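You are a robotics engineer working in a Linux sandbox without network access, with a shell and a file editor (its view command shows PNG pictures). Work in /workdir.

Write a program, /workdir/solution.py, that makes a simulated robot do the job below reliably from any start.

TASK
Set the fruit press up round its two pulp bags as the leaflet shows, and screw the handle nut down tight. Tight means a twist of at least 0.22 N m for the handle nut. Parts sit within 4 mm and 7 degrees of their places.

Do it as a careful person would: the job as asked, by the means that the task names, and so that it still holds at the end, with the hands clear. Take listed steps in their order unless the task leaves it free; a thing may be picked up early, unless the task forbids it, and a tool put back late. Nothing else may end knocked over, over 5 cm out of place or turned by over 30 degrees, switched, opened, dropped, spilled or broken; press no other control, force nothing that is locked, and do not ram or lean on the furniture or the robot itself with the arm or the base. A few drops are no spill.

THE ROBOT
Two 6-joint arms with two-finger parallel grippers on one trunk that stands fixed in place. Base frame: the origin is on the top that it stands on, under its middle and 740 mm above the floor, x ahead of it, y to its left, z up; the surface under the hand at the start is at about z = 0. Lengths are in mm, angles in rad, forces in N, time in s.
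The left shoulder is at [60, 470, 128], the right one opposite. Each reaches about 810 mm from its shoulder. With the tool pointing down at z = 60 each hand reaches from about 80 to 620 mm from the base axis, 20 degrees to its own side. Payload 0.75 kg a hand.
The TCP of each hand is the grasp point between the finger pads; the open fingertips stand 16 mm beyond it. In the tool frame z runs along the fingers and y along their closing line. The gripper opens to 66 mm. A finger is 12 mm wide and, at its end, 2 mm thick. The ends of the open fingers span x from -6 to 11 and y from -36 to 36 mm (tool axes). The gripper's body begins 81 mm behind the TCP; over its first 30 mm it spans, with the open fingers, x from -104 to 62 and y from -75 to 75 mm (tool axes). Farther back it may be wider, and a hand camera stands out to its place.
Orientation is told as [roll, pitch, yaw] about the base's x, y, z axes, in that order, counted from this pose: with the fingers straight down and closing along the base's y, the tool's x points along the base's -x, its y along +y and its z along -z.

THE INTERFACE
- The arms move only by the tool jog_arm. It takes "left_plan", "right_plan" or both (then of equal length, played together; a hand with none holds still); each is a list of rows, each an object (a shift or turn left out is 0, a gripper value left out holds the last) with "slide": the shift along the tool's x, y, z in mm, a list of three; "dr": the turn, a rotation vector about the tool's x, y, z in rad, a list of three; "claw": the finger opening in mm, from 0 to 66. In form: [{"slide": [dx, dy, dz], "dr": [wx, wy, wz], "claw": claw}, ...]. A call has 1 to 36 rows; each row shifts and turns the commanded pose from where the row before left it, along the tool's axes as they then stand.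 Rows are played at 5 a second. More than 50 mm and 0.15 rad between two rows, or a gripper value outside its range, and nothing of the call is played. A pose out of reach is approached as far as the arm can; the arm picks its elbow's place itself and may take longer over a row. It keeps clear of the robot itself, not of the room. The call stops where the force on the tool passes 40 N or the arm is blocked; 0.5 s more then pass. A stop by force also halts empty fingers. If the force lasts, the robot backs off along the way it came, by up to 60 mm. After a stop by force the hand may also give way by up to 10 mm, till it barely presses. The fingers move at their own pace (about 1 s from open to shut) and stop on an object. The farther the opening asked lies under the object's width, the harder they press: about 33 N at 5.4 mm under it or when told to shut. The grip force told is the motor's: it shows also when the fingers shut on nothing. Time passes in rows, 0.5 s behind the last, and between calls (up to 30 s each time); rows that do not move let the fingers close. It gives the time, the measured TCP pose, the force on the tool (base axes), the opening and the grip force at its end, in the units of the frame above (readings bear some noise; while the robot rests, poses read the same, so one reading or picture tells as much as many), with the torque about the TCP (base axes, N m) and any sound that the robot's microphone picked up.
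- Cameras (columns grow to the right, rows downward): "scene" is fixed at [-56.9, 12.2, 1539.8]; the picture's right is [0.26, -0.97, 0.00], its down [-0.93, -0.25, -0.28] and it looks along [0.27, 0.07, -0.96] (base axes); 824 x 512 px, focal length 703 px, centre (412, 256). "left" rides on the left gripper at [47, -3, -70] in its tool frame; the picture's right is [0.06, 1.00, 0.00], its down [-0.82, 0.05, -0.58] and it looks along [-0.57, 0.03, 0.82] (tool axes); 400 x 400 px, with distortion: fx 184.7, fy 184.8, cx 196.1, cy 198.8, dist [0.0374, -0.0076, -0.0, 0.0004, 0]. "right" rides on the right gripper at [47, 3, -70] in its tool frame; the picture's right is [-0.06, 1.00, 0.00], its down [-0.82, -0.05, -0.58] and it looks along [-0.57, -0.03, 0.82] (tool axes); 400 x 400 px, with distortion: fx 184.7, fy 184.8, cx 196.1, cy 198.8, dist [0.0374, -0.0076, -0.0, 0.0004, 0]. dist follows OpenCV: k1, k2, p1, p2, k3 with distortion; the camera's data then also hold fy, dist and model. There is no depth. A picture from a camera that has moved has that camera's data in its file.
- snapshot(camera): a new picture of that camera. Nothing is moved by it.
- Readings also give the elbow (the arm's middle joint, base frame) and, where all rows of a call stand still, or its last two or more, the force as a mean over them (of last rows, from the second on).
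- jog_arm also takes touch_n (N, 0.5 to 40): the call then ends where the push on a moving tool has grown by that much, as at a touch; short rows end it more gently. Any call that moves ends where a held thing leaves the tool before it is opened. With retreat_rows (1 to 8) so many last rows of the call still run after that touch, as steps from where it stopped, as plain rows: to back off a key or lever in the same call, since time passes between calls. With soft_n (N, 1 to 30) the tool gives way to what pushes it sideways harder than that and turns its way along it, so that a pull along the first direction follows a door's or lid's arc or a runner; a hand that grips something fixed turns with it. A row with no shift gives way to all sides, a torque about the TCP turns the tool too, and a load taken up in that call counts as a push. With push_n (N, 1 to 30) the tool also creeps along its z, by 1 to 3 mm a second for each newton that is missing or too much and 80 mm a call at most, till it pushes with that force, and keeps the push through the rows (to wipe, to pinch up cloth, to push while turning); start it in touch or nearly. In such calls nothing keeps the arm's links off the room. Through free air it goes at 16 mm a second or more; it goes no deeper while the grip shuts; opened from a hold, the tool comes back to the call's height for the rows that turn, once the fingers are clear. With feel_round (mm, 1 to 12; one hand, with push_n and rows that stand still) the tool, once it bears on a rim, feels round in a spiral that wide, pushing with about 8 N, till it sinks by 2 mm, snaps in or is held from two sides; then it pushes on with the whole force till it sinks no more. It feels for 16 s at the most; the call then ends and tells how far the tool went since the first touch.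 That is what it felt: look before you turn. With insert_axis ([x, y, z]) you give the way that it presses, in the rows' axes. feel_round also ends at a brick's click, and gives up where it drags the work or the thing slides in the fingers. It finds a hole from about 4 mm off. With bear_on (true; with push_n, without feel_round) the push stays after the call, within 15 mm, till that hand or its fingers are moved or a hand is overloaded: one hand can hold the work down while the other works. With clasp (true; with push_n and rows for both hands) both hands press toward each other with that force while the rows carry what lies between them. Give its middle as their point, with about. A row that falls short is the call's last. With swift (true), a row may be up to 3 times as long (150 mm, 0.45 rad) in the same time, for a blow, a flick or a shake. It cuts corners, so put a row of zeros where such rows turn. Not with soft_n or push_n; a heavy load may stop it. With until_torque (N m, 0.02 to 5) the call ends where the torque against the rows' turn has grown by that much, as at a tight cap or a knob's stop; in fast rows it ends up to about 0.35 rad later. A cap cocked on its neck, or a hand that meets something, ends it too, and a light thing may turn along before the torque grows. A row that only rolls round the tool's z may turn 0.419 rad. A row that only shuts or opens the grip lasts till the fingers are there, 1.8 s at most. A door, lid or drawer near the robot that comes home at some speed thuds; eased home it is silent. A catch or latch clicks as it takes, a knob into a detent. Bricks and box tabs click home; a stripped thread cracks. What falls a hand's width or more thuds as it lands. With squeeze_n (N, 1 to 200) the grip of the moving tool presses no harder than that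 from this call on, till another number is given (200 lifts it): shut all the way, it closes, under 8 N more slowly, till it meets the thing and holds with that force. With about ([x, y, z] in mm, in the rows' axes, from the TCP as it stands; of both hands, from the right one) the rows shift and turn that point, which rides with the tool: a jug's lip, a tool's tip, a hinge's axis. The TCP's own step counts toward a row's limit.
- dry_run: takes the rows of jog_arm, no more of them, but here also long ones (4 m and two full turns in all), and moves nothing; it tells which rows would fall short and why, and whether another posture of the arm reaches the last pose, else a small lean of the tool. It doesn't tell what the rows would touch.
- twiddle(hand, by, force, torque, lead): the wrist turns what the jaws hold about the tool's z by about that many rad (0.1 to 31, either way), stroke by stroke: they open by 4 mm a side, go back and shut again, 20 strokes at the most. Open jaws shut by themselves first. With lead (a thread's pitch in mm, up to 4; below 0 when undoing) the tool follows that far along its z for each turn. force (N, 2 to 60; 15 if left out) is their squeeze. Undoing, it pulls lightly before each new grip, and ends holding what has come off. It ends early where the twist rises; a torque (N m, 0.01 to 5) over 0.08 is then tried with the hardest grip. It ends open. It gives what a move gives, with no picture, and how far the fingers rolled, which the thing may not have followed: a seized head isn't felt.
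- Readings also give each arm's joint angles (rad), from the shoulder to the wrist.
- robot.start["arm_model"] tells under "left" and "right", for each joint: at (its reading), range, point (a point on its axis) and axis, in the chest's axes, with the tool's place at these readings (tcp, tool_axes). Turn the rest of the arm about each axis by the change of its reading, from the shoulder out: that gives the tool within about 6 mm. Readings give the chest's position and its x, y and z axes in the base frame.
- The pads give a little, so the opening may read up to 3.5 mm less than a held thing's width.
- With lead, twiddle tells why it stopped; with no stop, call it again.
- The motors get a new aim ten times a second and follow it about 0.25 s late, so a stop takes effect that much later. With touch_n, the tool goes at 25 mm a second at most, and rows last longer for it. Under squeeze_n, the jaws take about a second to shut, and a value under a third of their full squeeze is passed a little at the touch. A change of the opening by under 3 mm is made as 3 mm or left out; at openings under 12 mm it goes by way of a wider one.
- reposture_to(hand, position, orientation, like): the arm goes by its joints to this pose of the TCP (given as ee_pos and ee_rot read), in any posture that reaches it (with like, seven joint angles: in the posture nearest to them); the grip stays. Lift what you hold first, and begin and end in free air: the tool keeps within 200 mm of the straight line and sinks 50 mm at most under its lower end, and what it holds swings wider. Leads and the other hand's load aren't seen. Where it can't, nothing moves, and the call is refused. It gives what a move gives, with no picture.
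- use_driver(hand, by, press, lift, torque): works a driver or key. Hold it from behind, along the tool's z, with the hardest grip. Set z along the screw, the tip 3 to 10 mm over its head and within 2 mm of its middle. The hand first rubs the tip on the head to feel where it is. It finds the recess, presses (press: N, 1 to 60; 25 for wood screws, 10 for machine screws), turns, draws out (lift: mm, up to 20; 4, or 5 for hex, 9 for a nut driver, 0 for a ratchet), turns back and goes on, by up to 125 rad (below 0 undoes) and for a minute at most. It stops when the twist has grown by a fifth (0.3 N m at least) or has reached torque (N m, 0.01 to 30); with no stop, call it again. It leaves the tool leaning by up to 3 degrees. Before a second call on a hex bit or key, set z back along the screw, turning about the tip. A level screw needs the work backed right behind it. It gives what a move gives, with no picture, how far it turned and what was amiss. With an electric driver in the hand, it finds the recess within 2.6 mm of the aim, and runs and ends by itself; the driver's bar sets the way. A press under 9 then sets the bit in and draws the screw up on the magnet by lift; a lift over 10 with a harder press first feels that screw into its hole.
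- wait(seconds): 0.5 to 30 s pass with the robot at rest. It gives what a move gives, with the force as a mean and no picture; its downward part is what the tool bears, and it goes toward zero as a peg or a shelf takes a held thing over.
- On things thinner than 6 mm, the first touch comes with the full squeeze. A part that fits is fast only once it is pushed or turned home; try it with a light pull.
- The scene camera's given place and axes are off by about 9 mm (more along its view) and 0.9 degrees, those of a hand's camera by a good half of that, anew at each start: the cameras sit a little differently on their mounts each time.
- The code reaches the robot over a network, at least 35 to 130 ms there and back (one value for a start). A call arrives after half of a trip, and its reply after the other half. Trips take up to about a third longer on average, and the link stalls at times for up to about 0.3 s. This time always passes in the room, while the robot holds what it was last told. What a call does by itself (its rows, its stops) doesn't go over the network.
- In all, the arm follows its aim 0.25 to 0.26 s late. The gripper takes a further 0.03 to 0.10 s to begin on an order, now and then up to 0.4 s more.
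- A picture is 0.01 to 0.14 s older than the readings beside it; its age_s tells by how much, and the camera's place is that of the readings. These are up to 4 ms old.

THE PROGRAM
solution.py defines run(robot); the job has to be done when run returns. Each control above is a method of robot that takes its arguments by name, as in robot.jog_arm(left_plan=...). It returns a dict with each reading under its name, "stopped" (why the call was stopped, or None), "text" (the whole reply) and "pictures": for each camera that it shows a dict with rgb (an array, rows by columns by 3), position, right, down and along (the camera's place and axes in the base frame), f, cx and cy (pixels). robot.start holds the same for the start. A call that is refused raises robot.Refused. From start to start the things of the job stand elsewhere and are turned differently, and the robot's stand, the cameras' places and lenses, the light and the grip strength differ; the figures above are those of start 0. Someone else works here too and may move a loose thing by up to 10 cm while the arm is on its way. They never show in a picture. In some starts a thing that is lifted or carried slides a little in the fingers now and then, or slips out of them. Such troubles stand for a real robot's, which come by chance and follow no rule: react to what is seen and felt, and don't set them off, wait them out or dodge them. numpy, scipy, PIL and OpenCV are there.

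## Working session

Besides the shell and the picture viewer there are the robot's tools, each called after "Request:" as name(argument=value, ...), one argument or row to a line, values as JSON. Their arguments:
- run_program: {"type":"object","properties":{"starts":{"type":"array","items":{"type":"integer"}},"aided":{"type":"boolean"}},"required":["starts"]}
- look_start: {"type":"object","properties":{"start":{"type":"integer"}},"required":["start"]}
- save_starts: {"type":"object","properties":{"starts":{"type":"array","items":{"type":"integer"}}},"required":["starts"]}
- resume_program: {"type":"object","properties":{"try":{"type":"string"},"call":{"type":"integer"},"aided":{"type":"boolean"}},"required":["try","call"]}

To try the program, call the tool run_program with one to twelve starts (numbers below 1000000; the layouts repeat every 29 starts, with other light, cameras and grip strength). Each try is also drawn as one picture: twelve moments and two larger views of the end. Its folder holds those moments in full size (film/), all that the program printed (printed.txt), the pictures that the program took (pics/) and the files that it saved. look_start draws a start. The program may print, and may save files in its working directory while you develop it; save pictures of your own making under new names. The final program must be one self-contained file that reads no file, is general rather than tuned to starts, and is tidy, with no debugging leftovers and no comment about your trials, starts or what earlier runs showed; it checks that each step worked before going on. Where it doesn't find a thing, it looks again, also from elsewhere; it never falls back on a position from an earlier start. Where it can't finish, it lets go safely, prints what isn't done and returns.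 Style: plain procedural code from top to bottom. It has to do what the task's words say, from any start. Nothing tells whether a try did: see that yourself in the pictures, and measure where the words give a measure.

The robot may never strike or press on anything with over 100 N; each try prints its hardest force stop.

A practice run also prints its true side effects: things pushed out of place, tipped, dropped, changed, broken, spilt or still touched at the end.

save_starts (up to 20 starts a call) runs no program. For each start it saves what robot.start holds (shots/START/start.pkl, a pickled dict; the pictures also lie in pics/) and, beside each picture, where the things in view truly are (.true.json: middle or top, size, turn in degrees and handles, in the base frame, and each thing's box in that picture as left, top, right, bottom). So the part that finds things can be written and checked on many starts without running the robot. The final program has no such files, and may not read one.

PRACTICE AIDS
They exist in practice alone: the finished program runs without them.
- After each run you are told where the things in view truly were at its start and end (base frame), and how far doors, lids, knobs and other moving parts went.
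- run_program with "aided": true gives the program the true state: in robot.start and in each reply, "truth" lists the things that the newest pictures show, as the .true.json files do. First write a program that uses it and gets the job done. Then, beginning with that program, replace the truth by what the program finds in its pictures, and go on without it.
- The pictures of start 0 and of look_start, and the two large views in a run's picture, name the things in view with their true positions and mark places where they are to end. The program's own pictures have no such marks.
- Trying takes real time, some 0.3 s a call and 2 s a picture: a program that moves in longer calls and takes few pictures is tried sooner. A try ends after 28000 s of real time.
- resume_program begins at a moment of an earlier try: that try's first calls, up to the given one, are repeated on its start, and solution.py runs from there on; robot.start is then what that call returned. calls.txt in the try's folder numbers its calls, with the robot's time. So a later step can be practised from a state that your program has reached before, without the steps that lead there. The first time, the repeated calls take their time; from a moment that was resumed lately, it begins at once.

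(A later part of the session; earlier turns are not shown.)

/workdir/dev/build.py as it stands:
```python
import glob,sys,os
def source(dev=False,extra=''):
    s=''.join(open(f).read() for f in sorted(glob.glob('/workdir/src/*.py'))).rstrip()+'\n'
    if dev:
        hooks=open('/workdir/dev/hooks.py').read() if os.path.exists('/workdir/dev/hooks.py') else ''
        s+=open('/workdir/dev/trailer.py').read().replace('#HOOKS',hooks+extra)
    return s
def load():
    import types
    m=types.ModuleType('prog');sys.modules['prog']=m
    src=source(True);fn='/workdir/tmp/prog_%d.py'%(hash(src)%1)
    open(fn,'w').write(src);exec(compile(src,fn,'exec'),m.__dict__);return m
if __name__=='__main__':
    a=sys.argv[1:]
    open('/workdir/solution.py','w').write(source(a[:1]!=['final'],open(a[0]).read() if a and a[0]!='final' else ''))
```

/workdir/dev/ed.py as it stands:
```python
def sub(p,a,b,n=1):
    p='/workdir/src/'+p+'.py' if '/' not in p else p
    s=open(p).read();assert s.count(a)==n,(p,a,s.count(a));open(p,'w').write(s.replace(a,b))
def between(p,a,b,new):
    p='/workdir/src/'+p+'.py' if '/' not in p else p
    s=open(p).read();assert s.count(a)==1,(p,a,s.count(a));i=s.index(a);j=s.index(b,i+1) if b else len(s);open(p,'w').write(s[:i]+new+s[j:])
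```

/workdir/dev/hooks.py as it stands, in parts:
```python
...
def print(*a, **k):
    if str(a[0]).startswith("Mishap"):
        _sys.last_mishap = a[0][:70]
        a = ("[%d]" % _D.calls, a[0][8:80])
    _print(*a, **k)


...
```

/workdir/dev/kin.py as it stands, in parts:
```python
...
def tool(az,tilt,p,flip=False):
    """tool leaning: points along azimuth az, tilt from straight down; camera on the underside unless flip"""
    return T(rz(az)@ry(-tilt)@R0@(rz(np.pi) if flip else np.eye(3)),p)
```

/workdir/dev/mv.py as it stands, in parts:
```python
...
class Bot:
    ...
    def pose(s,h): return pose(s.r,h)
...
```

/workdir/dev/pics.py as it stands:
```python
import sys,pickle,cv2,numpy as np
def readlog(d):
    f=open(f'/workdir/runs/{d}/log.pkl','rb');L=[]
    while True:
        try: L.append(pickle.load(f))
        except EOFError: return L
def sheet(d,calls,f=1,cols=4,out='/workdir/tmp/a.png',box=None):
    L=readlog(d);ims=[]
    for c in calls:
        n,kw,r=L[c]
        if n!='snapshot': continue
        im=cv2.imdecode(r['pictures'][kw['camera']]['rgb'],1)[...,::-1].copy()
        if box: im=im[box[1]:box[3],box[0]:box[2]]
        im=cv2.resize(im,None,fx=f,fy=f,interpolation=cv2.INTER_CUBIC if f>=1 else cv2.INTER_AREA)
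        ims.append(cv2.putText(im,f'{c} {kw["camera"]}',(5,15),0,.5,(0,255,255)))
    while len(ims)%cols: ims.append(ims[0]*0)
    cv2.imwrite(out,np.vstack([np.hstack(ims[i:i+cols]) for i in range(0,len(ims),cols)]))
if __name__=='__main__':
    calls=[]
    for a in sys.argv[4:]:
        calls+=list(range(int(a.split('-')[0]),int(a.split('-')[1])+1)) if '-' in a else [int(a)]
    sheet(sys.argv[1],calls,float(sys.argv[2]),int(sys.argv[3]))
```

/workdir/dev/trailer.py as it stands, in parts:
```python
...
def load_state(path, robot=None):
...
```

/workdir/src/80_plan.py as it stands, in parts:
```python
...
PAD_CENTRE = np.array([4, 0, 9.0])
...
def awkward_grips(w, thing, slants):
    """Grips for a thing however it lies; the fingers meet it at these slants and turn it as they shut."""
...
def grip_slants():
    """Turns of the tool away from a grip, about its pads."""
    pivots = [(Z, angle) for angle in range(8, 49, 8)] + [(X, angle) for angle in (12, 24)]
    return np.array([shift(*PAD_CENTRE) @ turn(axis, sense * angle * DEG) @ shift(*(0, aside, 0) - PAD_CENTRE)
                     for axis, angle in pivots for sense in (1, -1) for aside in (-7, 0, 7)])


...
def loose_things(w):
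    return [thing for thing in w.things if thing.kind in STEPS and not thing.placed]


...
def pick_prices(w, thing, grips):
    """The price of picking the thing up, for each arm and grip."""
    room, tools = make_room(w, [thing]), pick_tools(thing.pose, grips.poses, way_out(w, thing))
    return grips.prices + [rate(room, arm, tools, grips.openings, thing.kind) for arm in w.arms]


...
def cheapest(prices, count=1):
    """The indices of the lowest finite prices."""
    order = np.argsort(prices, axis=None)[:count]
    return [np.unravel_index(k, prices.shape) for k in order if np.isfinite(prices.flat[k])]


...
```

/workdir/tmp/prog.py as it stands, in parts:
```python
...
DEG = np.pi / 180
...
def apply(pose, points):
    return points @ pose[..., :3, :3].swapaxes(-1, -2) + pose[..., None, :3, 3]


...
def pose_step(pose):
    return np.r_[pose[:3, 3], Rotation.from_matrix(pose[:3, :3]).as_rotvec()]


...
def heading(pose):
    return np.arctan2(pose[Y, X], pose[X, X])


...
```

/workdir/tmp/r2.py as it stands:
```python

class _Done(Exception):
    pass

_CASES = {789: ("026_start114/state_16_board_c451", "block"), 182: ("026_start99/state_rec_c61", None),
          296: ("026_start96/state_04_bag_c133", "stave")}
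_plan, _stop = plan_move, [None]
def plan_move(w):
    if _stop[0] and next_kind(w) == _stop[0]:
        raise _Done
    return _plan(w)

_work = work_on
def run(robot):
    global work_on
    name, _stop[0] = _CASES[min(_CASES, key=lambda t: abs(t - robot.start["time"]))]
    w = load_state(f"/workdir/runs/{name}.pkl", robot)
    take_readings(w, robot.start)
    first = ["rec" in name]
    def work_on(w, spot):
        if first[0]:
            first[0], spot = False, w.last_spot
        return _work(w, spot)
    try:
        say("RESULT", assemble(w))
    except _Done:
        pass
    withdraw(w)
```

```bash
cd /workdir && cat src/80_plan.py
```

```text
# ---------------------------------------------------------------- ways to hold the things

PAD_CENTRE = np.array([4, 0, 9.0])
GAPE = 11.0
ROUND = range(0, 360, 30)

# Grips for a thing that stands: the pads' x and y, the lowest z of the fingertips, the tool's
# azimuths, the width between the pads and a price for being second best.
GRIPS = {
    "floor": [(x, y, 7.5, [azimuth], 56.5, 0) for x, azimuth in ((-5, 0), (5, 180)) for y in (-51.75, 51.75)]
             + [(0, 34, 7.5, [-90], 17, 10), (0, -34, 7.5, [90], 17, 10)],
    "bag": [(0.2 - y * y / 400, y, 73, [90, -90], 41 - y * y / 200, abs(y) / 20)
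            for y in (-19, 0, 19)],
    "stave": [(-1.9, 0, 96, [90, -90], 9.2, 0), (-2.5, 0, 92, [0, 180], 42, 0.5),
              (-2.1, -12, 96, [90], 9, 3), (-2.1, 12, 96, [-90], 9, 3)],
    "hoop": [(0, y, 7.6, [0, 180], 22.7, 0) for y in (-82.15, 82.15)],
    "board": [(-5.5, y, 19, ROUND, 9.8, 0) for y in (-26, 26)],
    "block": [(x, 0, 15, [0, 180], 24, 0) for x in (-22, 0, 22)]
             + [(-28, 0, 22, [0], 24, 4), (28, 0, 22, [180], 24, 4)],
    "plate": [(0, y, 5, [90, -90], 40, abs(y) / 60) for y in (-28, -15, 0, 15, 28)],
    "washer": [(0, 0, 2, ROUND, 41, 0)],
    "nut": [(0, 0, z, [-25, 0, 25, 155, 180, 205], 35, price) for z, price in ((14, 0), (21, 3))]}

# Where a thing can be pinched from any side: the x, y and z of the middle between the pads, the
# closing axis, turns about the thing's z that give more such places, the width and a price.
PINCHES = {
    "floor": [([0], [34], [13], X, (0, 180), 17, 5), ([77.5], [0], [18], X, range(0, 360, 45), 5, 7),
              ([0], [50.3], [5], Y, (0, 180), 59.4, 1), ([73], [0], [12], Z, ROUND, 24, 5)],
    "bag": [([0], [0], (24, 46, 68), X, [0], 41, 0), ([-0.7], (-19, 19), (24, 68), X, [0], 39, 1)],
    "stave": [([-1.5], [0], range(15, 100, 15), Y, [0], 42, 0), ([-1.9], [0], [103], X, [0], 9, 1),
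              ([-0.5], (-12, 0, 12), (12, 45, 80), X, [0], 12, 1)],
    "hoop": [([0], [82.15], [9], Y, (0, 180), 22.7, 0), ([0], [82], [9], X, (0, 180), 11, 5),
             ([71.8], [0], [9], X, ROUND, 2, 4)],
    "board": [([-1.3], (-18, 18), [8], X, [0], 55, 1), ([-18], (-42, -24, 24, 42), [8], Z, [0], 15.6, 1),
              ([12], (-20, 0, 20), [8], Z, [0], 15.6, 1)],
    "block": [((-30, -12, 12, 30), [0], [17], Y, [0], 24, 0), ((-33, -12, 12, 33), [0], [17], Z, [0], 34, 1)],
    "plate": [([0], (-38, -15, 15, 38), [11], X, [0], 40, 0), ([0], (-38, -20, 20, 38), [11], Z, [0], 22, 1)],
    "washer": [([0], [0], [5.5], X, ROUND, 41, 0), ([14], [0], [5.5], Z, ROUND, 11, 1)],
    "nut": [([0], [0], (6, 17, 28), Y, (-25, 0, 25), 35, 0), ([0], (-10, 10), [17], Z, [0], 34, 1),
            ((-28, 28), [0], [16], Y, [0], 10, 4), ((-28, 28), [0], [16], Z, [0], 10, 4)]}
CLOSING = {X: turn(Z, np.pi / 2), Y: np.eye(4), Z: turn(X, np.pi / 2)}


def grip_set(poses, holds, widths, openings, prices):
    """Grips: the tool's poses in the thing's frame before and after the fingers shut, and so on."""
    return Record(poses=poses, holds=holds, widths=widths, openings=openings, prices=prices)


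def subset(grips, keep):
    return Record(**{name: values[keep] for name, values in vars(grips).items()})


def hand_fits(shape, grips):
    """Which grips keep the open hand off the thing."""
    gaps = cKDTree(shape.skin).query(apply(grips.poses, hand_centres(grips.openings)),
                                     distance_upper_bound=25)[0] - HAND[:, 3]
    return gaps.min(1) > 1


def tilt_price(tools):
    return (np.arccos(np.clip(-tools[:, Z, Z], -1, 1)) / (50 * DEG)) ** 2


def tip_heights(tools, openings):
    """How high the lower fingertip is."""
    return apply(tools, corners((-1, 9), [0], [16]))[..., Z].min(-1) - abs(tools[..., Z, Y]) * openings / 2


def usual_grips(kind, shape):
    poses, facts = [], []
    for x, y, lowest, azimuths, width, price in GRIPS[kind]:
        for azimuth, tilt, roll in corners(azimuths, range(0, 81, 10), (0, 180)) * DEG:
            tool = leaning(azimuth, tilt, roll)
            pad = apply(tool, PAD_CENTRE)[0]
            poses.append(shift(x - pad[X], y - pad[Y], lowest - tip_heights(tool, 0)) @ tool)
            facts.append((width, price))
    poses, (widths, prices) = np.array(poses), np.transpose(facts)
    grips = grip_set(poses, poses, widths, np.minimum(widths + GAPE, WIDE_OPEN), prices + tilt_price(poses))
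    return subset(grips, hand_fits(shape, grips))


def all_pinches(w, kind):
    """Tool poses in the thing's frame, widths and prices: the usual grips, and all round each pinch."""
    usual = w.grips[kind]
    poses, facts = list(usual.poses), list(zip(usual.widths, usual.prices - tilt_price(usual.poses)))
    for xs, ys, zs, axis, turns, width, price in PINCHES[kind]:
        for middle in corners(xs, ys, zs):
            about, side, roll = corners(turns, np.arange(0, 360, 12), (0, 180)).T * DEG
            poses += list(turn(Z, about) @ shift(*middle) @ CLOSING[axis] @ turn(Y, side)
                          @ turn(Z, roll) @ shift(*-PAD_CENTRE))
            facts += [(width, price)] * len(about)
    return np.array(poses), *np.transpose(facts)


def fit_for_use(thing, grips):
    """Those grips that keep the hand off the thing; one that lies may be stood up either way round."""
    grips = subset(grips, hand_fits(thing.shape, grips))
    if thing.kind in REVERSIBLE and not standing(thing.pose):
        grips = subset(grips, np.arange(2 * len(grips.poses)) // 2)
        grips.holds[1::2] = flips(thing.shape)[1] @ grips.holds[1::2]
    return grips


def awkward_grips(w, thing, slants):
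    """Grips for a thing however it lies; the fingers meet it at these slants and turn it as they shut."""
    holds, widths, prices = all_pinches(w, thing.kind)
    pinch, slant = np.indices((len(holds), len(slants))).reshape(2, -1)
    degrees = Rotation.from_matrix(slants[:, :3, :3]).magnitude()[slant] / DEG
    openings = np.minimum(widths[pinch] + GAPE + degrees / 2, WIDE_OPEN)
    tools = thing.pose @ holds[pinch] @ slants[slant]
    rise = np.clip(apply(thing.pose, thing.shape.skin)[:, Z].min() + 1.5 - tip_heights(tools, openings), 0, None)
    holds = holds[pinch] @ shift(x=rise * tools[:, Z, X], z=rise * tools[:, Z, Z])
    grips = grip_set(inv(thing.pose) @ shift(z=rise) @ tools, holds, widths[pinch], openings,
                     prices[pinch] + tilt_price(tools) + rise / 5 + degrees / 8)
    return fit_for_use(thing, subset(grips, (rise < 7) & (tools[:, Z, Z] < 0.1)))


def grip_slants():
    """Turns of the tool away from a grip, about its pads."""
    pivots = [(Z, angle) for angle in range(8, 49, 8)] + [(X, angle) for angle in (12, 24)]
    return np.array([shift(*PAD_CENTRE) @ turn(axis, sense * angle * DEG) @ shift(*(0, aside, 0) - PAD_CENTRE)
                     for axis, angle in pivots for sense in (1, -1) for aside in (-7, 0, 7)])


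def rocking_grips(bag):
    """Grips for a bag on its round back: one finger goes under its side, the other rocks it onto that one."""
    hull, poses, holds, prices = shift(-31), [], [], []
    level, lowest = hull @ turn(Z, -np.arcsin(bag.pose[Z, Y])), apply(bag.pose, bag.shape.skin)[:, Z].min()
    for side, tilt, roll in corners((1, -1), (40, 43, 46), (0, 180)):
        rock = level @ shift(y=7 * side) @ turn(Z, -side * (90 - tilt) * DEG) @ inv(hull)
        for skew, along, _ in corners(range(-30, 31, 10), (-10, 0, 10), [0]):
            hold = (shift(0.2, 0, 46 + along) @ turn(X, (skew - 90 * side) * DEG)
                    @ turn(Z, (90 + roll) * DEG) @ shift(*-PAD_CENTRE))
            tool = bag.pose @ rock @ hold
            hold = hold @ shift(z=(lowest + 1 - tip_heights(tool, WIDE_OPEN)) / tool[Z, Z])
            poses.append(rock @ hold)
            holds.append(hold)
            prices.append(abs(tilt - 42) / 4 + (skew / 15) ** 2 + abs(along) / 10)
    widths = np.full(len(poses), 41.0)
    return fit_for_use(bag, grip_set(np.array(poses), np.array(holds), widths,
                                     np.full_like(widths, WIDE_OPEN), np.array(prices)))


# ---------------------------------------------------------------- planning

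STANDOFF, LIFT = 70.0, 38.0
OVER_TABLE = np.array([45, 28, 0])

# In the leaflet's order. For each kind: its offset from the spindle and height over the tray, the
# turns about the spindle that give its places, and the stations on the way there, each as the
# distance outward from the place, the height above it and the outward lean in degrees. The first
# two are clear of the press; at the last the fingers open. A board goes in aslant, so that its rim
# spreads the staves; the hoop is let go once it is round their tips.
STEPS = {kind: Record(offset=offset, turns=turns, stations=stations)
         for kind, offset, turns, stations in (
    ("floor", (0, 0, 1.2), [0], [(0, 216, 0), (0, 11, 0), (0, 0, 0)]),
    ("bag", (31.5, 0, 7), [0, 180], [(30, 39, 0), (0, 20, 0), (0, 0, 0)]),
    ("stave", (66.5, 0, 7.2), range(0, 360, 45), [(28, 33, 0), (0, 21, 0), (0, 0, 0)]),
    ("hoop", (0, 0, 101.6), [0], [(0, 118, 0), (0, 31, 0), (0, 19.5, 0)]),
    ("board", (29.5, 0, 99.3), [0, 180],
     [(20, 55, 20), (-2.4, 42, 20), (-2.4, 14, 20), (0.7, 18, 0), (0, 0, 0)]),
    ("block", (0, 26, 115), [0, 180], [(18, 42, 0), (0, 28, 0), (0, 0, 0)]),
    ("plate", (0, 0, 149.1), [0], [(0, 70, 0), (0, 59, 0), (0, 0, 0)]),
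    ("washer", (0, 0, 171), [0], [(0, 48, 0), (0, 37, 0), (0, 0, 0)]),
    ("nut", (0, 0, 194.6), [0], [(0, 26, 0), (0, 14, 0), (0, 0, 0)]))}


def next_kind(w):
    """The first kind in the leaflet's order that is not all in place."""
    for kind in STEPS:
        if sum(thing.placed for thing in of_kind(w, kind)) < KINDS[kind].count:
            return kind
    return None


def loose_things(w):
    return [thing for thing in w.things if thing.kind in STEPS and not thing.placed]


def free_places(w, kind):
    """The places still open to this kind; each is a list of poses that look alike."""
    step, alike = STEPS[kind], np.arange(0, 360, max(KINDS[kind].period, 60)) * DEG
    if kind == "nut":
        alike = np.arange(0, 360, 30) * DEG
    places = [w.tray @ turn(Z, angle * DEG) @ shift(*step.offset) @ turn(Z, alike)
              for angle in step.turns]
    taken = [thing.pose[:3, 3] for thing in of_kind(w, kind) if thing.placed]
    return [place for place in places if all(norm(place[0, :3, 3] - spot) > 15 for spot in taken)]


def sits_in(thing, seat, leeway=1.0):
    """Whether the thing is within the allowed 4 mm and 7 degrees of a seat, times the leeway."""
    middle = shift(*thing.shape.middle)
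    offset = inv(seat @ middle) @ thing.pose @ middle
    if thing.kind in ("washer", "nut"):
        offset = offset @ turn(Z, -heading(offset))
    error = pose_step(offset)
    return norm(error[:3]) < 4 * leeway and norm(error[3:]) < 7 * DEG * leeway


def stations_to(w, kind, seat):
    """Where a thing pauses on its way to a seat in the press."""
    outward = unit((seat - w.tray)[:2, 3])
    return np.array([shift(*(out * outward), up) @ seat @ turn(Y, lean * DEG)
                     for out, up, lean in STEPS[kind].stations])


def on_spindle(w, thing):
    """Whether the spindle passes through the thing."""
    spindle = apply(inv(thing.pose) @ w.tray, corners([0], [0], range(8, 205, 4)))
    inside = ((spindle > thing.shape.low) & (spindle < thing.shape.high)).all(1)
    return not any(STEPS[thing.kind].offset[:2]) and inside.any()


def way_out(w, thing):
    """The shift that takes a thing clear of all round it with the least scraping."""
    if standing(thing.pose):
        return shift(z=LIFT)
    skin = some_points(thing.shape, thing.pose, 300)
    if on_spindle(w, thing):
        return shift(z=w.tray[Z, 3] + 222 - skin[:, Z].min())
    ways = unit(np.vstack([(0, 0, 1), circle(1, 0.15, 8), circle(1, 1.2, 8)]))
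    ways = np.vstack([length * ways for length in (LIFT, 70, 110)])
    gaps = make_room(w, [thing]).query(skin + np.linspace(0, ways, 13)[1:, :, None],
                                       distance_upper_bound=12)[0]
    lengths = norm(ways, axis=1)
    prices = ((gaps < 2.5).mean((0, 2)) * lengths * 4 + 0.5 * np.clip(12 - gaps[-1].min(1), 0, None)
              + lengths / 25 + norm(ways[:, :2], axis=1) / 20)
    return shift(*ways[prices.argmin()])


def strain(joints):
    """A price for postures near the ends of the joints' ranges; infinite beyond them."""
    slack = np.minimum(joints - JOINT_LOW, JOINT_HIGH - joints)
    return np.nan_to_num((3 * np.clip(1 - slack / 0.3, 0, 1) ** 2).sum(-1), nan=np.inf)


def rate(room, arm, tools, openings, kind):
    """A price for each row of tool poses that a hand with such a thing is to pass through."""
    joints = reach(arm, tools)
    prices = (strain(joints) + burden(arm, joints, kind)).max(1)
    prices[~(abs(np.diff(joints, axis=1)).max((1, 2)) < 1.2)] = np.inf
    gaps = np.full(len(tools), FAR)
    for k in range(tools.shape[1]):
        alive = np.flatnonzero(np.isfinite(prices))
        for first in range(0, len(alive), 500):
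            rows = alive[first:first + 500]
            gaps[rows] = np.minimum(gaps[rows], clearance(
                room, arm, joints[rows, k], openings[rows], far=14))
        prices[gaps < 0.5] = np.inf
    marks = np.array([(0, 0, 0), (40, 0, -100.0)])
    for failure in arm.failures:
        apart = norm(apply(tools, marks) - apply(failure, marks), axis=(2, 3)).min(1)
        prices += 5 * np.exp(-(apart / 50) ** 2)
    return prices + 6 * np.clip(1 - gaps / 14, 0, 1) ** 3


def pick_tools(pose, grips, lift=shift(z=LIFT)):
    """For each grip, the tool's way: looking, nearing, gripping and lifting."""
    tools = pose @ grips
    return np.stack([tools @ shift(z=-STANDOFF), tools @ shift(z=-25), tools, lift @ tools], -3)


def put_tools(stations, holds):
    """For each grip, the tool's way: through the stations and back from the last."""
    poses = [stations[0], (stations[0] + stations[1]) / 2, *stations[1:]]
    return np.stack([pose @ holds for pose in poses]
                    + [poses[-1] @ holds @ shift(z=-back) for back in (20, 55)], -3)


def pick_prices(w, thing, grips):
    """The price of picking the thing up, for each arm and grip."""
    room, tools = make_room(w, [thing]), pick_tools(thing.pose, grips.poses, way_out(w, thing))
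    return grips.prices + [rate(room, arm, tools, grips.openings, thing.kind) for arm in w.arms]


def put_prices(w, room, kind, place, grips):
    """The price of putting a thing in this place, for each of its seats, each arm and each grip."""
    return np.array([[rate(room, arm, put_tools(stations_to(w, kind, seat), grips.holds),
                           np.minimum(grips.widths + GAPE, WIDE_OPEN), kind)
                      for arm in w.arms] for seat in place])


def cheapest(prices, count=1):
    """The indices of the lowest finite prices."""
    order = np.argsort(prices, axis=None)[:count]
    return [np.unravel_index(k, prices.shape) for k in order if np.isfinite(prices.flat[k])]
< truncated lines 290-293 >
...e "press", the "table" or the other "hand"."""
    return Record(thing=thing, arm=w.arms[arm], grip=grips.poses[grip], hold=grips.holds[grip],
                  width=grips.widths[grip], opening=grips.openings[grip], lift=way_out(w, thing),
                  seat=seat, stations=stations, goal=goal, usual=grips is w.grips[thing.kind])


def move_to_press(w, thing, grips, place, prices):
    """The move with the lowest of these prices, which go by seat, arm and grip; or None."""
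    for seat, arm, grip in cheapest(prices):
        return make_move(w, thing, grips, arm, grip, place[seat],
                         stations_to(w, thing.kind, place[seat]), "press")
    return None


def free_spots(shape, stance, room):
    """Poses in which a thing could rest on the open table, and a price for each."""
    spots = corners(np.arange(130, 650, 25), np.arange(-400, 401, 25), [15])
    reach_out = norm(apply(stance, shape.skin)[:, :2], axis=1).max()
    gaps = np.min([room.query(spots + (0, 0, up), distance_upper_bound=250)[0]
                   for up in (0, 50, 100)], 0) - reach_out
    spots, gaps = spots[gaps > 18], gaps[gaps > 18]
    poses = shift(*spots.T[:2])[:, None] @ turn(Z, np.arange(0, 360, 20) * DEG) @ stance
    return poses.reshape(-1, 4, 4), np.repeat(3 * np.clip(1 - gaps / 80, 0, 1) ** 2, poses.shape[1])


def move_to_table(w, thing, grips, firsts, seconds=None, stance=np.eye(4)):
    """A move to a spot on the table, in this stance, or None.

    firsts are the prices of taking the thing now, by arm and grip. If it is to be taken up again,
    seconds are the prices of going on with each of the usual grips.
    """
    room = make_room(w, [thing])
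    spots, crowding = free_spots(thing.shape, stance, room)
    lowest = (apply(stance @ grips.holds, hand_centres(grips.openings))[..., Z] - HAND[:, 3]).min(1)
    legs = [(grips, np.where(lowest > -2, firsts + tilt_price(stance @ grips.holds), np.inf))]
    if seconds is not None:
        legs.append((w.grips[thing.kind], seconds))
    hope, tables = crowding + norm((spots - thing.pose)[:, :3, 3], axis=1) / 400, []
    for held, prices in legs:
        options = cheapest(prices, 16)
        totals = np.reshape([prices[arm, grip] + sum(
            strain(reach(w.arms[arm], spots @ held.holds[grip] @ shift(z=-back))) for back in (0, STANDOFF))
            for arm, grip in options], (len(options), len(spots)))
        tables.append((held, prices, options, totals))
        hope = hope + totals.min(0, initial=np.inf)
    best, move = np.inf, None
    for (spot,) in cheapest(hope + np.random.default_rng(0).uniform(0, 1, len(hope)), 120):
        price, choices = crowding[spot], []
        for held, prices, options, totals in tables:
            arm, grip = options[totals[:, spot].argmin()]
            price += prices[arm, grip] + rate(room, w.arms[arm], pick_tools(
                spots[spot], held.holds[[grip]]), held.openings[[grip]], thing.kind)[0]
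            choices.append((arm, grip))
        if price < best:
            best, move = price, (*choices[0], spots[spot], shift(z=OVER_TABLE) @ spots[spot])
    return move and make_move(w, thing, grips, *move, "table")


def meeting_poses(thing, room):
    """Poses of all kinds in the open air between the arms, and a price for each."""
    random = np.random.default_rng(0)
    middles = random.uniform((150, -180, 130), (520, 180, 380), (20000, 3))
    middles = middles[room.query(middles)[0] > thing.shape.radius + 40]
    poses = shift(*middles.T)
    poses[:, :3, :3] = Rotation.from_quat(random.normal(size=(len(poses), 4))).as_matrix()
    return poses @ shift(*-thing.shape.middle), middles[:, Z] / 100


def move_to_hand(w, thing, grips, firsts, seconds):
    """A move that hands the thing to the other hand, which takes it with a usual grip; or None."""
    room, usual, backs = make_room(w, [thing]), w.grips[thing.kind], shift(z=[0, -25, -STANDOFF])
    meetings, heights = meeting_poses(thing, room)
    pairs = np.full(firsts.shape + usual.prices.shape, np.inf)
    for arm, grip in cheapest(firsts, 60):
        hand = apply(grips.holds[grip] @ backs[:2], hand_centres(grips.widths[grip] + GAPE))
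        giver, free = cKDTree(ball_skin(hand, HAND[:, 3])), np.isfinite(seconds[1 - arm])
        gaps = (giver.query(apply(usual.poses[free], hand_centres(usual.openings[free])),
                            distance_upper_bound=45)[0] - HAND[:, 3]).min(1, initial=20)
        pairs[arm, grip, free] = (firsts[arm, grip] + seconds[1 - arm, free]
                                  + np.where(gaps > 4, 60 / (gaps + 2).clip(1), np.inf))
    best, move = np.inf, None
    for arm, grip, take in cheapest(pairs + np.random.default_rng(0).uniform(0, 1.5, pairs.shape), 30):
        giver, taker = w.arms[arm], w.arms[1 - arm]
        gives, takes = grips.holds[grip] @ backs, usual.poses[take] @ backs
        hope = heights + strain(reach(giver, meetings @ gives[0])) + strain(reach(taker, meetings @ takes[0]))
        for (k,) in cheapest(hope, 6):
            price = pairs[arm, grip, take] + heights[k] + rate(
                room, giver, (meetings[k] @ gives)[None], grips.openings[[grip]], thing.kind)[0] + rate(
                room, taker, (meetings[k] @ takes)[None], usual.openings[[take]], thing.kind)[0]
            if price < best:
                best, move = price, make_move(w, thing, grips, arm, grip, meetings[k], None, "hand")
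                move.onward = make_move(w, thing, usual, 1 - arm, take, None, None, None)
    return move


def onward_prices(w, thing):
    """The price of going on with each arm and usual grip, once the thing has been set right."""
    usual = w.grips[thing.kind]
    if thing.kind != next_kind(w):
        return np.array([usual.prices, usual.prices])
    room = make_room(w, [thing])
    return usual.prices + np.min([put_prices(w, room, thing.kind, place, usual).min(0)
                                  for place in free_places(w, thing.kind)], 0)


def plan_with(w, thing, grips, firsts, to_press):
    """A move with one of these grips: into the press, else upright onto the table, else to the other hand."""
    best = np.argsort(firsts.min(0))[:400]
    best = best[np.isfinite(firsts.min(0)[best])]
    if not len(best):
        return None
    grips, firsts = subset(grips, best), firsts[:, best]
    if to_press and thing.kind == next_kind(w):
        room, places = make_room(w, [thing]), free_places(w, thing.kind)
        prices = np.array([firsts + put_prices(w, room, thing.kind, place, grips) for place in places])
        for place, *_ in cheapest(prices):
            return move_to_press(w, thing, grips, places[place], prices[place])
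    seconds = onward_prices(w, thing)
    return (move_to_table(w, thing, grips, firsts, seconds)
            or move_to_hand(w, thing, grips, firsts, seconds))


def plan_awkward(w, thing):
    """A move for a thing that has fallen, or that no usual grip can take; or None."""
    for slants in (np.eye(4)[None], grip_slants()):
        on_its_back = thing.kind == "bag" and thing.pose[Z, X] < -0.95 and len(slants) > 1
        grips = rocking_grips(thing) if on_its_back else awkward_grips(w, thing, slants)
        move = len(grips.poses) and plan_with(w, thing, grips, pick_prices(w, thing, grips), True)
        if move:
            return move
    return None


def plan_held(w, arm, to_press):
    """A move for what the arm holds; if there is no better one, it is laid down as it lay or as it hangs."""
    thing, hold, width = arm.load, inv(arm.grip)[None], np.array([arm.held_width + 2])
    grips = grip_set(hold, hold, width, np.minimum(width + GAPE, WIDE_OPEN), np.zeros(1))
    firsts = np.array([[0 if item is arm else np.inf] for item in w.arms])
    move = plan_with(w, thing, grips, firsts, to_press)
    for pose in (arm.stance, thing.pose):
        stance = shift(*-apply(pose, thing.shape.middle)[0]) @ pose
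        stance = shift(z=-apply(stance, thing.shape.skin)[:, Z].min()) @ stance
        move = move or move_to_table(w, thing, grips, firsts, None, stance)
    return move


def plan_standing(w, things):
    """A move for one of these standing things of a kind: into the press, or to a new grip; or None."""
    kind = things[0].kind
    places, usual = free_places(w, kind), w.grips[kind]
    picks = [pick_prices(w, thing, usual) for thing in things]
    room = make_room(w, [thing for thing in things if kind != "stave"])
    puts = [put_prices(w, room, kind, place, usual) for place in places]
    direct = np.array([[(pick + put).min() for put in puts] for pick in picks])
    indirect = np.array([[pick.min() + (put + usual.prices).min() + 5 + 10 * thing.regrips for put in puts]
                         for thing, pick in zip(things, picks)])
    pairs = list(zip(*linear_sum_assignment(np.minimum(np.minimum(direct, indirect), 100))))
    moves = [(direct[i, j], move_to_press(w, things[i], usual, places[j], picks[i] + puts[j]))
             for i, j in pairs if direct[i, j] <= indirect[i, j] and np.isfinite(direct[i, j])]
    if moves:
        return min(moves, key=lambda item: item[0] - item[1].width / 10)[1]
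    for i, j in sorted(pairs, key=lambda pair: indirect[pair]):
        move = move_to_table(w, things[i], usual, picks[i], puts[j].min(0) + usual.prices)
        if move:
            return move
    return None


def with_things(w, things):
    return Record(**{**vars(w), "things": things})


def plan_fetch(w):
    """A move that fetches a later part which the growing press would put out of reach, or None."""
    for thing in loose_things(w):
        if next_kind(w) not in ("bag", "stave") or thing.kind in ("bag", "stave") or thing.regrips > 1:
            continue
        earlier, usual = list(STEPS)[:list(STEPS).index(thing.kind)], w.grips[thing.kind]
        coming = [make_thing(w, part, place[0]) for part in earlier for place in free_places(w, part)]
        staying = [item for item in w.things if item.placed or item.kind not in earlier]
        later = pick_prices(with_things(w, staying + coming), thing, usual).min()
        if later < 13:
            continue
        now, crowded, move = pick_prices(w, thing, usual), with_things(w, w.things + coming), None
        if now.min() < later - 4:
            move = move_to_table(crowded, thing, usual, now, onward_prices(w, thing))
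        elif np.isinf(later):
            move = plan_awkward(w, thing)
        if move:
            return move
    return None


def plan_move(w):
    """The next move: for what is in a hand, else for what has fallen, else for the leaflet's next part."""
    for arm in w.arms:
        if arm.load:
            return plan_held(w, arm, True)
    due = [thing for thing in loose_things(w) if thing.kind == next_kind(w)]
    fallen = [thing for thing in loose_things(w) if not standing(thing.pose)]
    ready = [thing for thing in due if standing(thing.pose)]
    for thing in sorted(fallen, key=lambda thing: -middle_of(thing)[Z]):
        move = plan_awkward(w, thing)
        if move:
            return move
    move = plan_fetch(w) or ready and plan_standing(w, ready)
    for thing in sorted(ready, key=lambda thing: thing.regrips):
        move = move or plan_awkward(w, thing)
    return move or None


# ---------------------------------------------------------------- choosing where to look from

def holder_postures(move):
    """The postures that the working arm passes through as it picks the thing up and puts it down."""
    tools = [[move.arm.tool] if move.thing.held else pick_tools(move.thing.pose, move.grip, move.lift)]
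    if move.goal == "hand":
        return solve_joints(move.arm, np.vstack(tools + [[move.seat @ move.hold]]))
    return solve_joints(move.arm, np.vstack(tools + [put_tools(move.stations, move.hold)]))


def cameras_on(arm, target, distances, tilts):
    """Postures from which the arm's camera has the target in its picture, above the fingers."""
    azimuth, tilt, roll, distance = np.array([(a * DEG, t * DEG, r * DEG, d) for a in range(0, 360, 20)
                                              for t in tilts for r in (0, 90, 180, 270)
                                              for d in distances]).T
    joints = reach(arm, shift(*target) @ leaning(azimuth, tilt, roll)
                   @ shift(*(np.outer((0.26, 0, -0.97), distance) - arm.mount[:3, 3:])))
    return joints[strain(joints) < 2.5]


def visible_share(w, arms, points, scene):
    """How many of the points the first arm's camera would see, with the arms standing so."""
    view = Record(arm=arms[0], lens=arms[0].lens,
                  pose=tool_pose(arms[0], arms[0].joints) @ arms[0].mount)
    view.near = robot_depth(Record(arms=arms), view, (400, 400))
    points = apply(inv(view.pose), points)
    return (in_sight(view, points)[1] & ~hidden(view, points, scene)).mean()


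def posed(arm, joints, opening):
    return Record(**{**vars(arm), "joints": joints, "opening": opening})


def plan_view(w, arm, other, room, scene, points, taken, lowest=0):
    """A posture from which the arm's camera sees the points well, and not from the places taken."""
    target = points.mean(0)
    joints = np.vstack([arm.joints, cameras_on(arm, target, (170, 220, 280, 350), (25, 42, 58, 72))])
    tools = tool_pose(arm, joints)
    rays = target - (tools @ arm.mount)[:, :3, 3]
    squash = (1, 1, 0.5)
    cosines = unit(rays * squash) @ unit((target - np.reshape(taken, (-1, 3))) * squash).T
    sameness = np.where(cosines < 0.97, np.abs(cosines) ** (2 * len(taken)), np.inf).sum(1)
    gaps = clearance(room, arm, joints, WIDE_OPEN, far=45)
    open_air = (gaps > 20) & (tools[:, Z, 3] > lowest) & (tools[:, X, 3] > 70)
    prices = (strain(joints) + norm(rays, axis=1) / 90 + 2.5 * sameness
              + np.where(open_air, (45 - gaps) / 20, np.inf)
              + np.sqrt(norm((joints - arm.joints) * JOINT_LEVERS, axis=1) / 700))
    best, choice = np.inf, None
    for (k,) in cheapest(prices, 60):
        if prices[k] < best:
            share = visible_share(w, [posed(arm, joints[k], WIDE_OPEN), other], points, scene)
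            if prices[k] + 7 * (1 - share) < best and share > 0.1:
                best, choice = prices[k] + 7 * (1 - share), joints[k]
    return choice


def plan_watch(w, move):
    """A posture from which the free hand's camera sees the thing arrive, from another side."""
    skin = some_points(move.thing.shape, np.eye(4))
    postures = holder_postures(move)
    holder = posed(move.arm, solve_joints(move.arm, move.stations[1] @ move.hold), move.width)
    room = make_room(w, extra=[arm_skin(holder, postures, move.opening), apply(move.thing.pose, skin),
                               *apply(move.stations, skin)])
    return plan_view(w, other_arm(w, move.arm), holder, room,
                     [thing for thing in w.things if thing is not move.thing],
                     apply(move.stations[[0, 1, 1]], skin).reshape(-1, 3),
                     [(tool_pose(holder, holder.joints) @ holder.mount)[:3, 3]])
```

```bash
cd /workdir && sed -n '/^def bag_shape/,/^def /p' src/30_parts.py | head -14; grep -n "MASSES" src/*.py | head -2; cat > tmp/f6.py <<'E'
exec(open('tmp/d4.py').read().split("if __name__")[0])
w=load_state(glob.glob('runs/031_start125/state_04_*')[0])
t=[t for t in loose_things(w) if t.kind=='bag'][0];print(t.pose[:3,3],heading(t.pose)/DEG)
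g=awkward_grips(w,t,grip_slants());p=pick_prices(w,t,g);print(np.isfinite(p).sum(1))
for a,k in cheapest(p,400)[:400]:
    pad=apply(g.holds[k],PAD_CENTRE)[0];s=pose_step(inv(g.holds[k])@g.poses[k]);tool=t.pose@g.poses[k]
    key=(tuple((pad/10).round()),tuple((s[3:]/DEG/8).round()))
    if key in globals().setdefault('seen',set()): continue
    seen.add(key)
    print(a,'%.1f'%p[a,k],'pad',pad.round(),'slant',(s[3:]/DEG).round(),'z',g.holds[k][:3,2].round(2),'tilt %.0f'%(np.arccos(-tool[2,2])/DEG))
    if len(seen)>11:break
mv=plan_move(w);print(apply(mv.hold,PAD_CENTRE),mv.hold[:3,2],pose_step(inv(mv.hold)@mv.grip)[3:]/DEG)
E
timeout 300 python tmp/f6.py; python dev/pics.py 031_start125 0.8 4 131 132 137 138 >/dev/null
```

```text
def bag_shape():
    return make_shape("purple", [loft([
        outline(arc(radius, np.arccos(flat / radius), 15) - (31, 0), z)
        for radius, flat, z in ((49.2, 12, 0), (51.7, 11.2, 6.5), (51.2, 11.2, 87.6),
                                (48.1, 12.1, 91.5))])], crease=-2)


def hoop_shape():
src/30_parts.py:190:MASSES = {"floor": 0.47, "bag": 0.32, "hoop": 0.2, "nut": 0.2}
src/60_room.py:125:    torque = shoulder_load(arm, joints, MASSES.get(kind, 0))
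[641.17 120.95  -0.01] -42.369984160090944
[5 0]
0 10.8 pad [ -1. -19.  68.] slant [-24.  -0.  -0.] z [ 0.    0.41 -0.91] tilt 33
0 11.0 pad [ 0.  0. 82.] slant [-24.  -0.   0.] z [ 0.    0.5  -0.87] tilt 38
0 11.7 pad [ -1. -19.  82.] slant [24.  0. -0.] z [ 0.    0.5  -0.87] tilt 38
0 13.4 pad [ -1. -19.  81.] slant [-24.  -0.   0.] z [ 0.    0.34 -0.94] tilt 31
[[ -0.7 -19.   68. ]] [ 0.    0.41 -0.91] [-24.  -0.  -0.]
```

View /workdir/tmp/a.png

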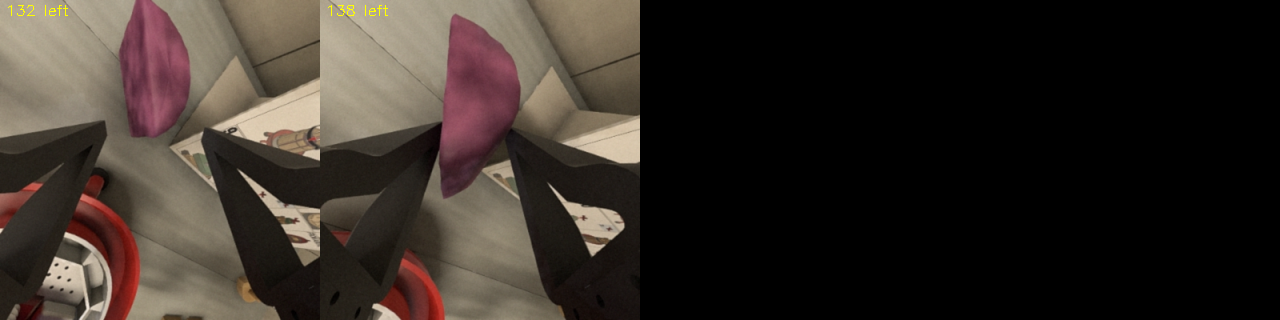

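```bash
cd /workdir && python - <<'E'
import sys;sys.path.insert(0,'dev')
from ed import *
sub('src/80_plan.py','([-0.7], (-19, 19), (24, 68), X, [0], 39, 1)]','([-0.7], (-19, 19), (24, 68), X, [0], 39, 3)]')
E
timeout 300 python tmp/f6.py | tail -1; python dev/build.py tmp/r2.py; for s in 116 120 122 124 127; do echo == $s; grep -B7 "RECOVER.*Mishap.*\(longer\|sit right\)" runs/031_start$s/trace.txt | grep -v "route\|glide\|travel\|settle" | cut -c1-175; done
```

```text
[[ 0.2   0.   81.56]] [ 0.    0.5  -0.87] [-24.  -0.   0.]
== 116
[188 420] ==== MOVE 6 bag left press usual tilt 20/20 w 39 from [130. 152.  46.] to [428. 100.  56.] lift [ 0.  0. 38.] cpu 85
[192 437] RECOVER [416.87 -16.6  186.21] Mishap: a bag is no longer as it was.
--
[391 778] lower True (1.0 -0.3 0.1 | -0.1 -0.0 0.4)
[392 779] fingers left 20.2 -> 20.6
[395 780] CHECK (0.2 1.2 -5.2 | -1.7 0.6 1.3) sup 0.41 n 260 views 0.58/926(-0.0 0.2 1.1 | -0.0 -0.0 0.2) 0.57/1044(0.6 -2.2 -0.5 | -0.2 0.1 -0.0)
[395 780] fill 0.90 1.6
[395 780] RECOVER [461.47 126.68 218.04] Mishap: a stave does not sit right.
== 120
[397 737] lower True (0.3 1.2 0.9 | 0.4 0.0 0.1)
[398 738] fingers right 20.2 -> 20.6
[401 740] CHECK (0.7 -1.2 -4.6 | 1.1 0.3 -1.1) sup 0.54 n 257 views 0.58/1298(-0.2 -1.2 1.9 | -0.2 -0.1 0.3) 0.48/1077(1.1 -0.5 1.6 | -0.2 0.0 -0.2)
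[401 740] fill 0.96 1.4
[401 740] RECOVER [418.38 -89.6  210.74] Mishap: a stave does not sit right.
== 122
[283 493] lower True (-0.0 0.1 2.0 | -0.0 0.3 0.3)
[284 494] fingers left 53.0 -> 53.3
[286 496] RECOVER [273.8  106.84 152.8 ] Mishap: a stave is no longer as it was.
== 124
[530 949] LEAN 45 r 59.7 sup 0.68
[530 949] LEAN 135 r 60.1 sup 0.64
[530 949] ==== MOVE 19 board left press usual tilt 30/30 w 10 from [ 130. -150.   21.] to [430. 103. 148.] lift [ 0.  0. 38.] cpu 130
[534 966] RECOVER [418.85  34.8  271.23] Mishap: a board is no longer as it was.
== 127
[343 616] lower True (-0.8 0.0 0.1 | -0.4 0.3 0.2)
[344 617] fingers left 20.2 -> 19.9
[346 619] RECOVER [133.07 121.38 162.4 ] Mishap: a stave is no longer as it was.
```

Request:
resume_program(
  try="026_start96",
  call=131,
)

```text
start 96: the program ran to its end; ended at 318 s after 9 calls; force stops 0; side effects: press bag is still touched; picture: runs/032_start96/film.png
truly, at the start (base frame, mm): press base middle [400.0, 92.0, 124.0], turned -91.0 degrees; cage floor middle [325.0, 325.0, 12.0], turned -90.0 degrees; oak stave middle [411.0, 521.0, 60.0], turned -50.0 degrees; oak stave middle [621.0, 580.0, 60.0], turned 176.0 degrees; oak stave middle [511.0, 258.0, 68.0], turned 58.0 degrees; oak stave middle [633.0, 494.0, 60.0], turned -65.0 degrees; oak stave middle [544.0, 505.0, 68.0], turned -90.0 degrees; oak stave middle [438.0, 275.0, 60.0], turned -45.0 degrees; oak stave middle [145.0, 348.0, 60.0], turned -32.0 degrees; oak stave middle [548.0, 613.0, 60.0], turned 9.0 degrees; cage hoop middle [269.0, 554.0, 9.0], turned 64.0 degrees; pulp bag middle [639.0, 112.0, 46.0], turned -134.0 degrees; half-moon board middle [344.0, -228.0, 20.0], turned 96.0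 degrees; press block middle [169.0, -65.0, 17.0], turned 12.0 degrees; pulp bag middle [521.0, -157.0, 46.0], turned -59.0 degrees; half-moon board middle [487.0, -391.0, 20.0], turned 112.0 degrees
truly, at the end (base frame, mm): press base middle [400.0, 92.0, 124.0], turned -91.0 degrees; cage floor middle [405.0, 92.0, 62.0], turned -92.0 degrees; oak stave middle [411.0, 521.0, 60.0], turned -50.0 degrees; oak stave middle [621.0, 580.0, 60.0], turned 176.0 degrees; oak stave middle [511.0, 258.0, 68.0], turned 58.0 degrees; oak stave middle [633.0, 494.0, 60.0], turned -65.0 degrees; oak stave middle [544.0, 505.0, 68.0], turned -90.0 degrees; oak stave middle [438.0, 275.0, 60.0], turned -45.0 degrees; oak stave middle [145.0, 348.0, 60.0], turned -32.0 degrees; oak stave middle [548.0, 613.0, 60.0], turned 9.0 degrees; cage hoop middle [269.0, 554.0, 9.0], turned 64.0 degrees; pulp bag middle [640.0, 111.0, 84.0], turned -135.0 degrees; half-moon board middle [344.0, -228.0, 20.0], turned 96.0 degrees; press block middle [169.0, -65.0, 17.0], turned 12.0 degrees; pulp bag middle [375.0, 91.0, 102.0], turned 89.0 degrees; half-moon board middle [487.0, -391.0, 20.0], turned 112.0 degrees
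[9 318s] CRASH le "solution.py", line 2013, in plan_view
    share = visible_share(w, [posed(arm, joints[k], WIDE_OPEN), other], points, scene)
  File "solution.py", line 1987, in visible_share
    view.near = robot_depth(Record(arms=arms), view, (400, 400))
                ~~~~~~~~~~~^^^^^^^^^^^^^^^^^^^^^^^^^^^^^^^^^^^^^
  File "solution.py", line 459, in robot_depth
    pieces = [(piece, True) for piece in arm_pieces(arm, view.joints, arm.opening)[len(HAND_BOXES):]]
                                                         ^^^^^^^^^^^
AttributeError: 'types.SimpleNamespace' object has no attribute 'joints'

[9 318s] END cpu 4 MB 221
```

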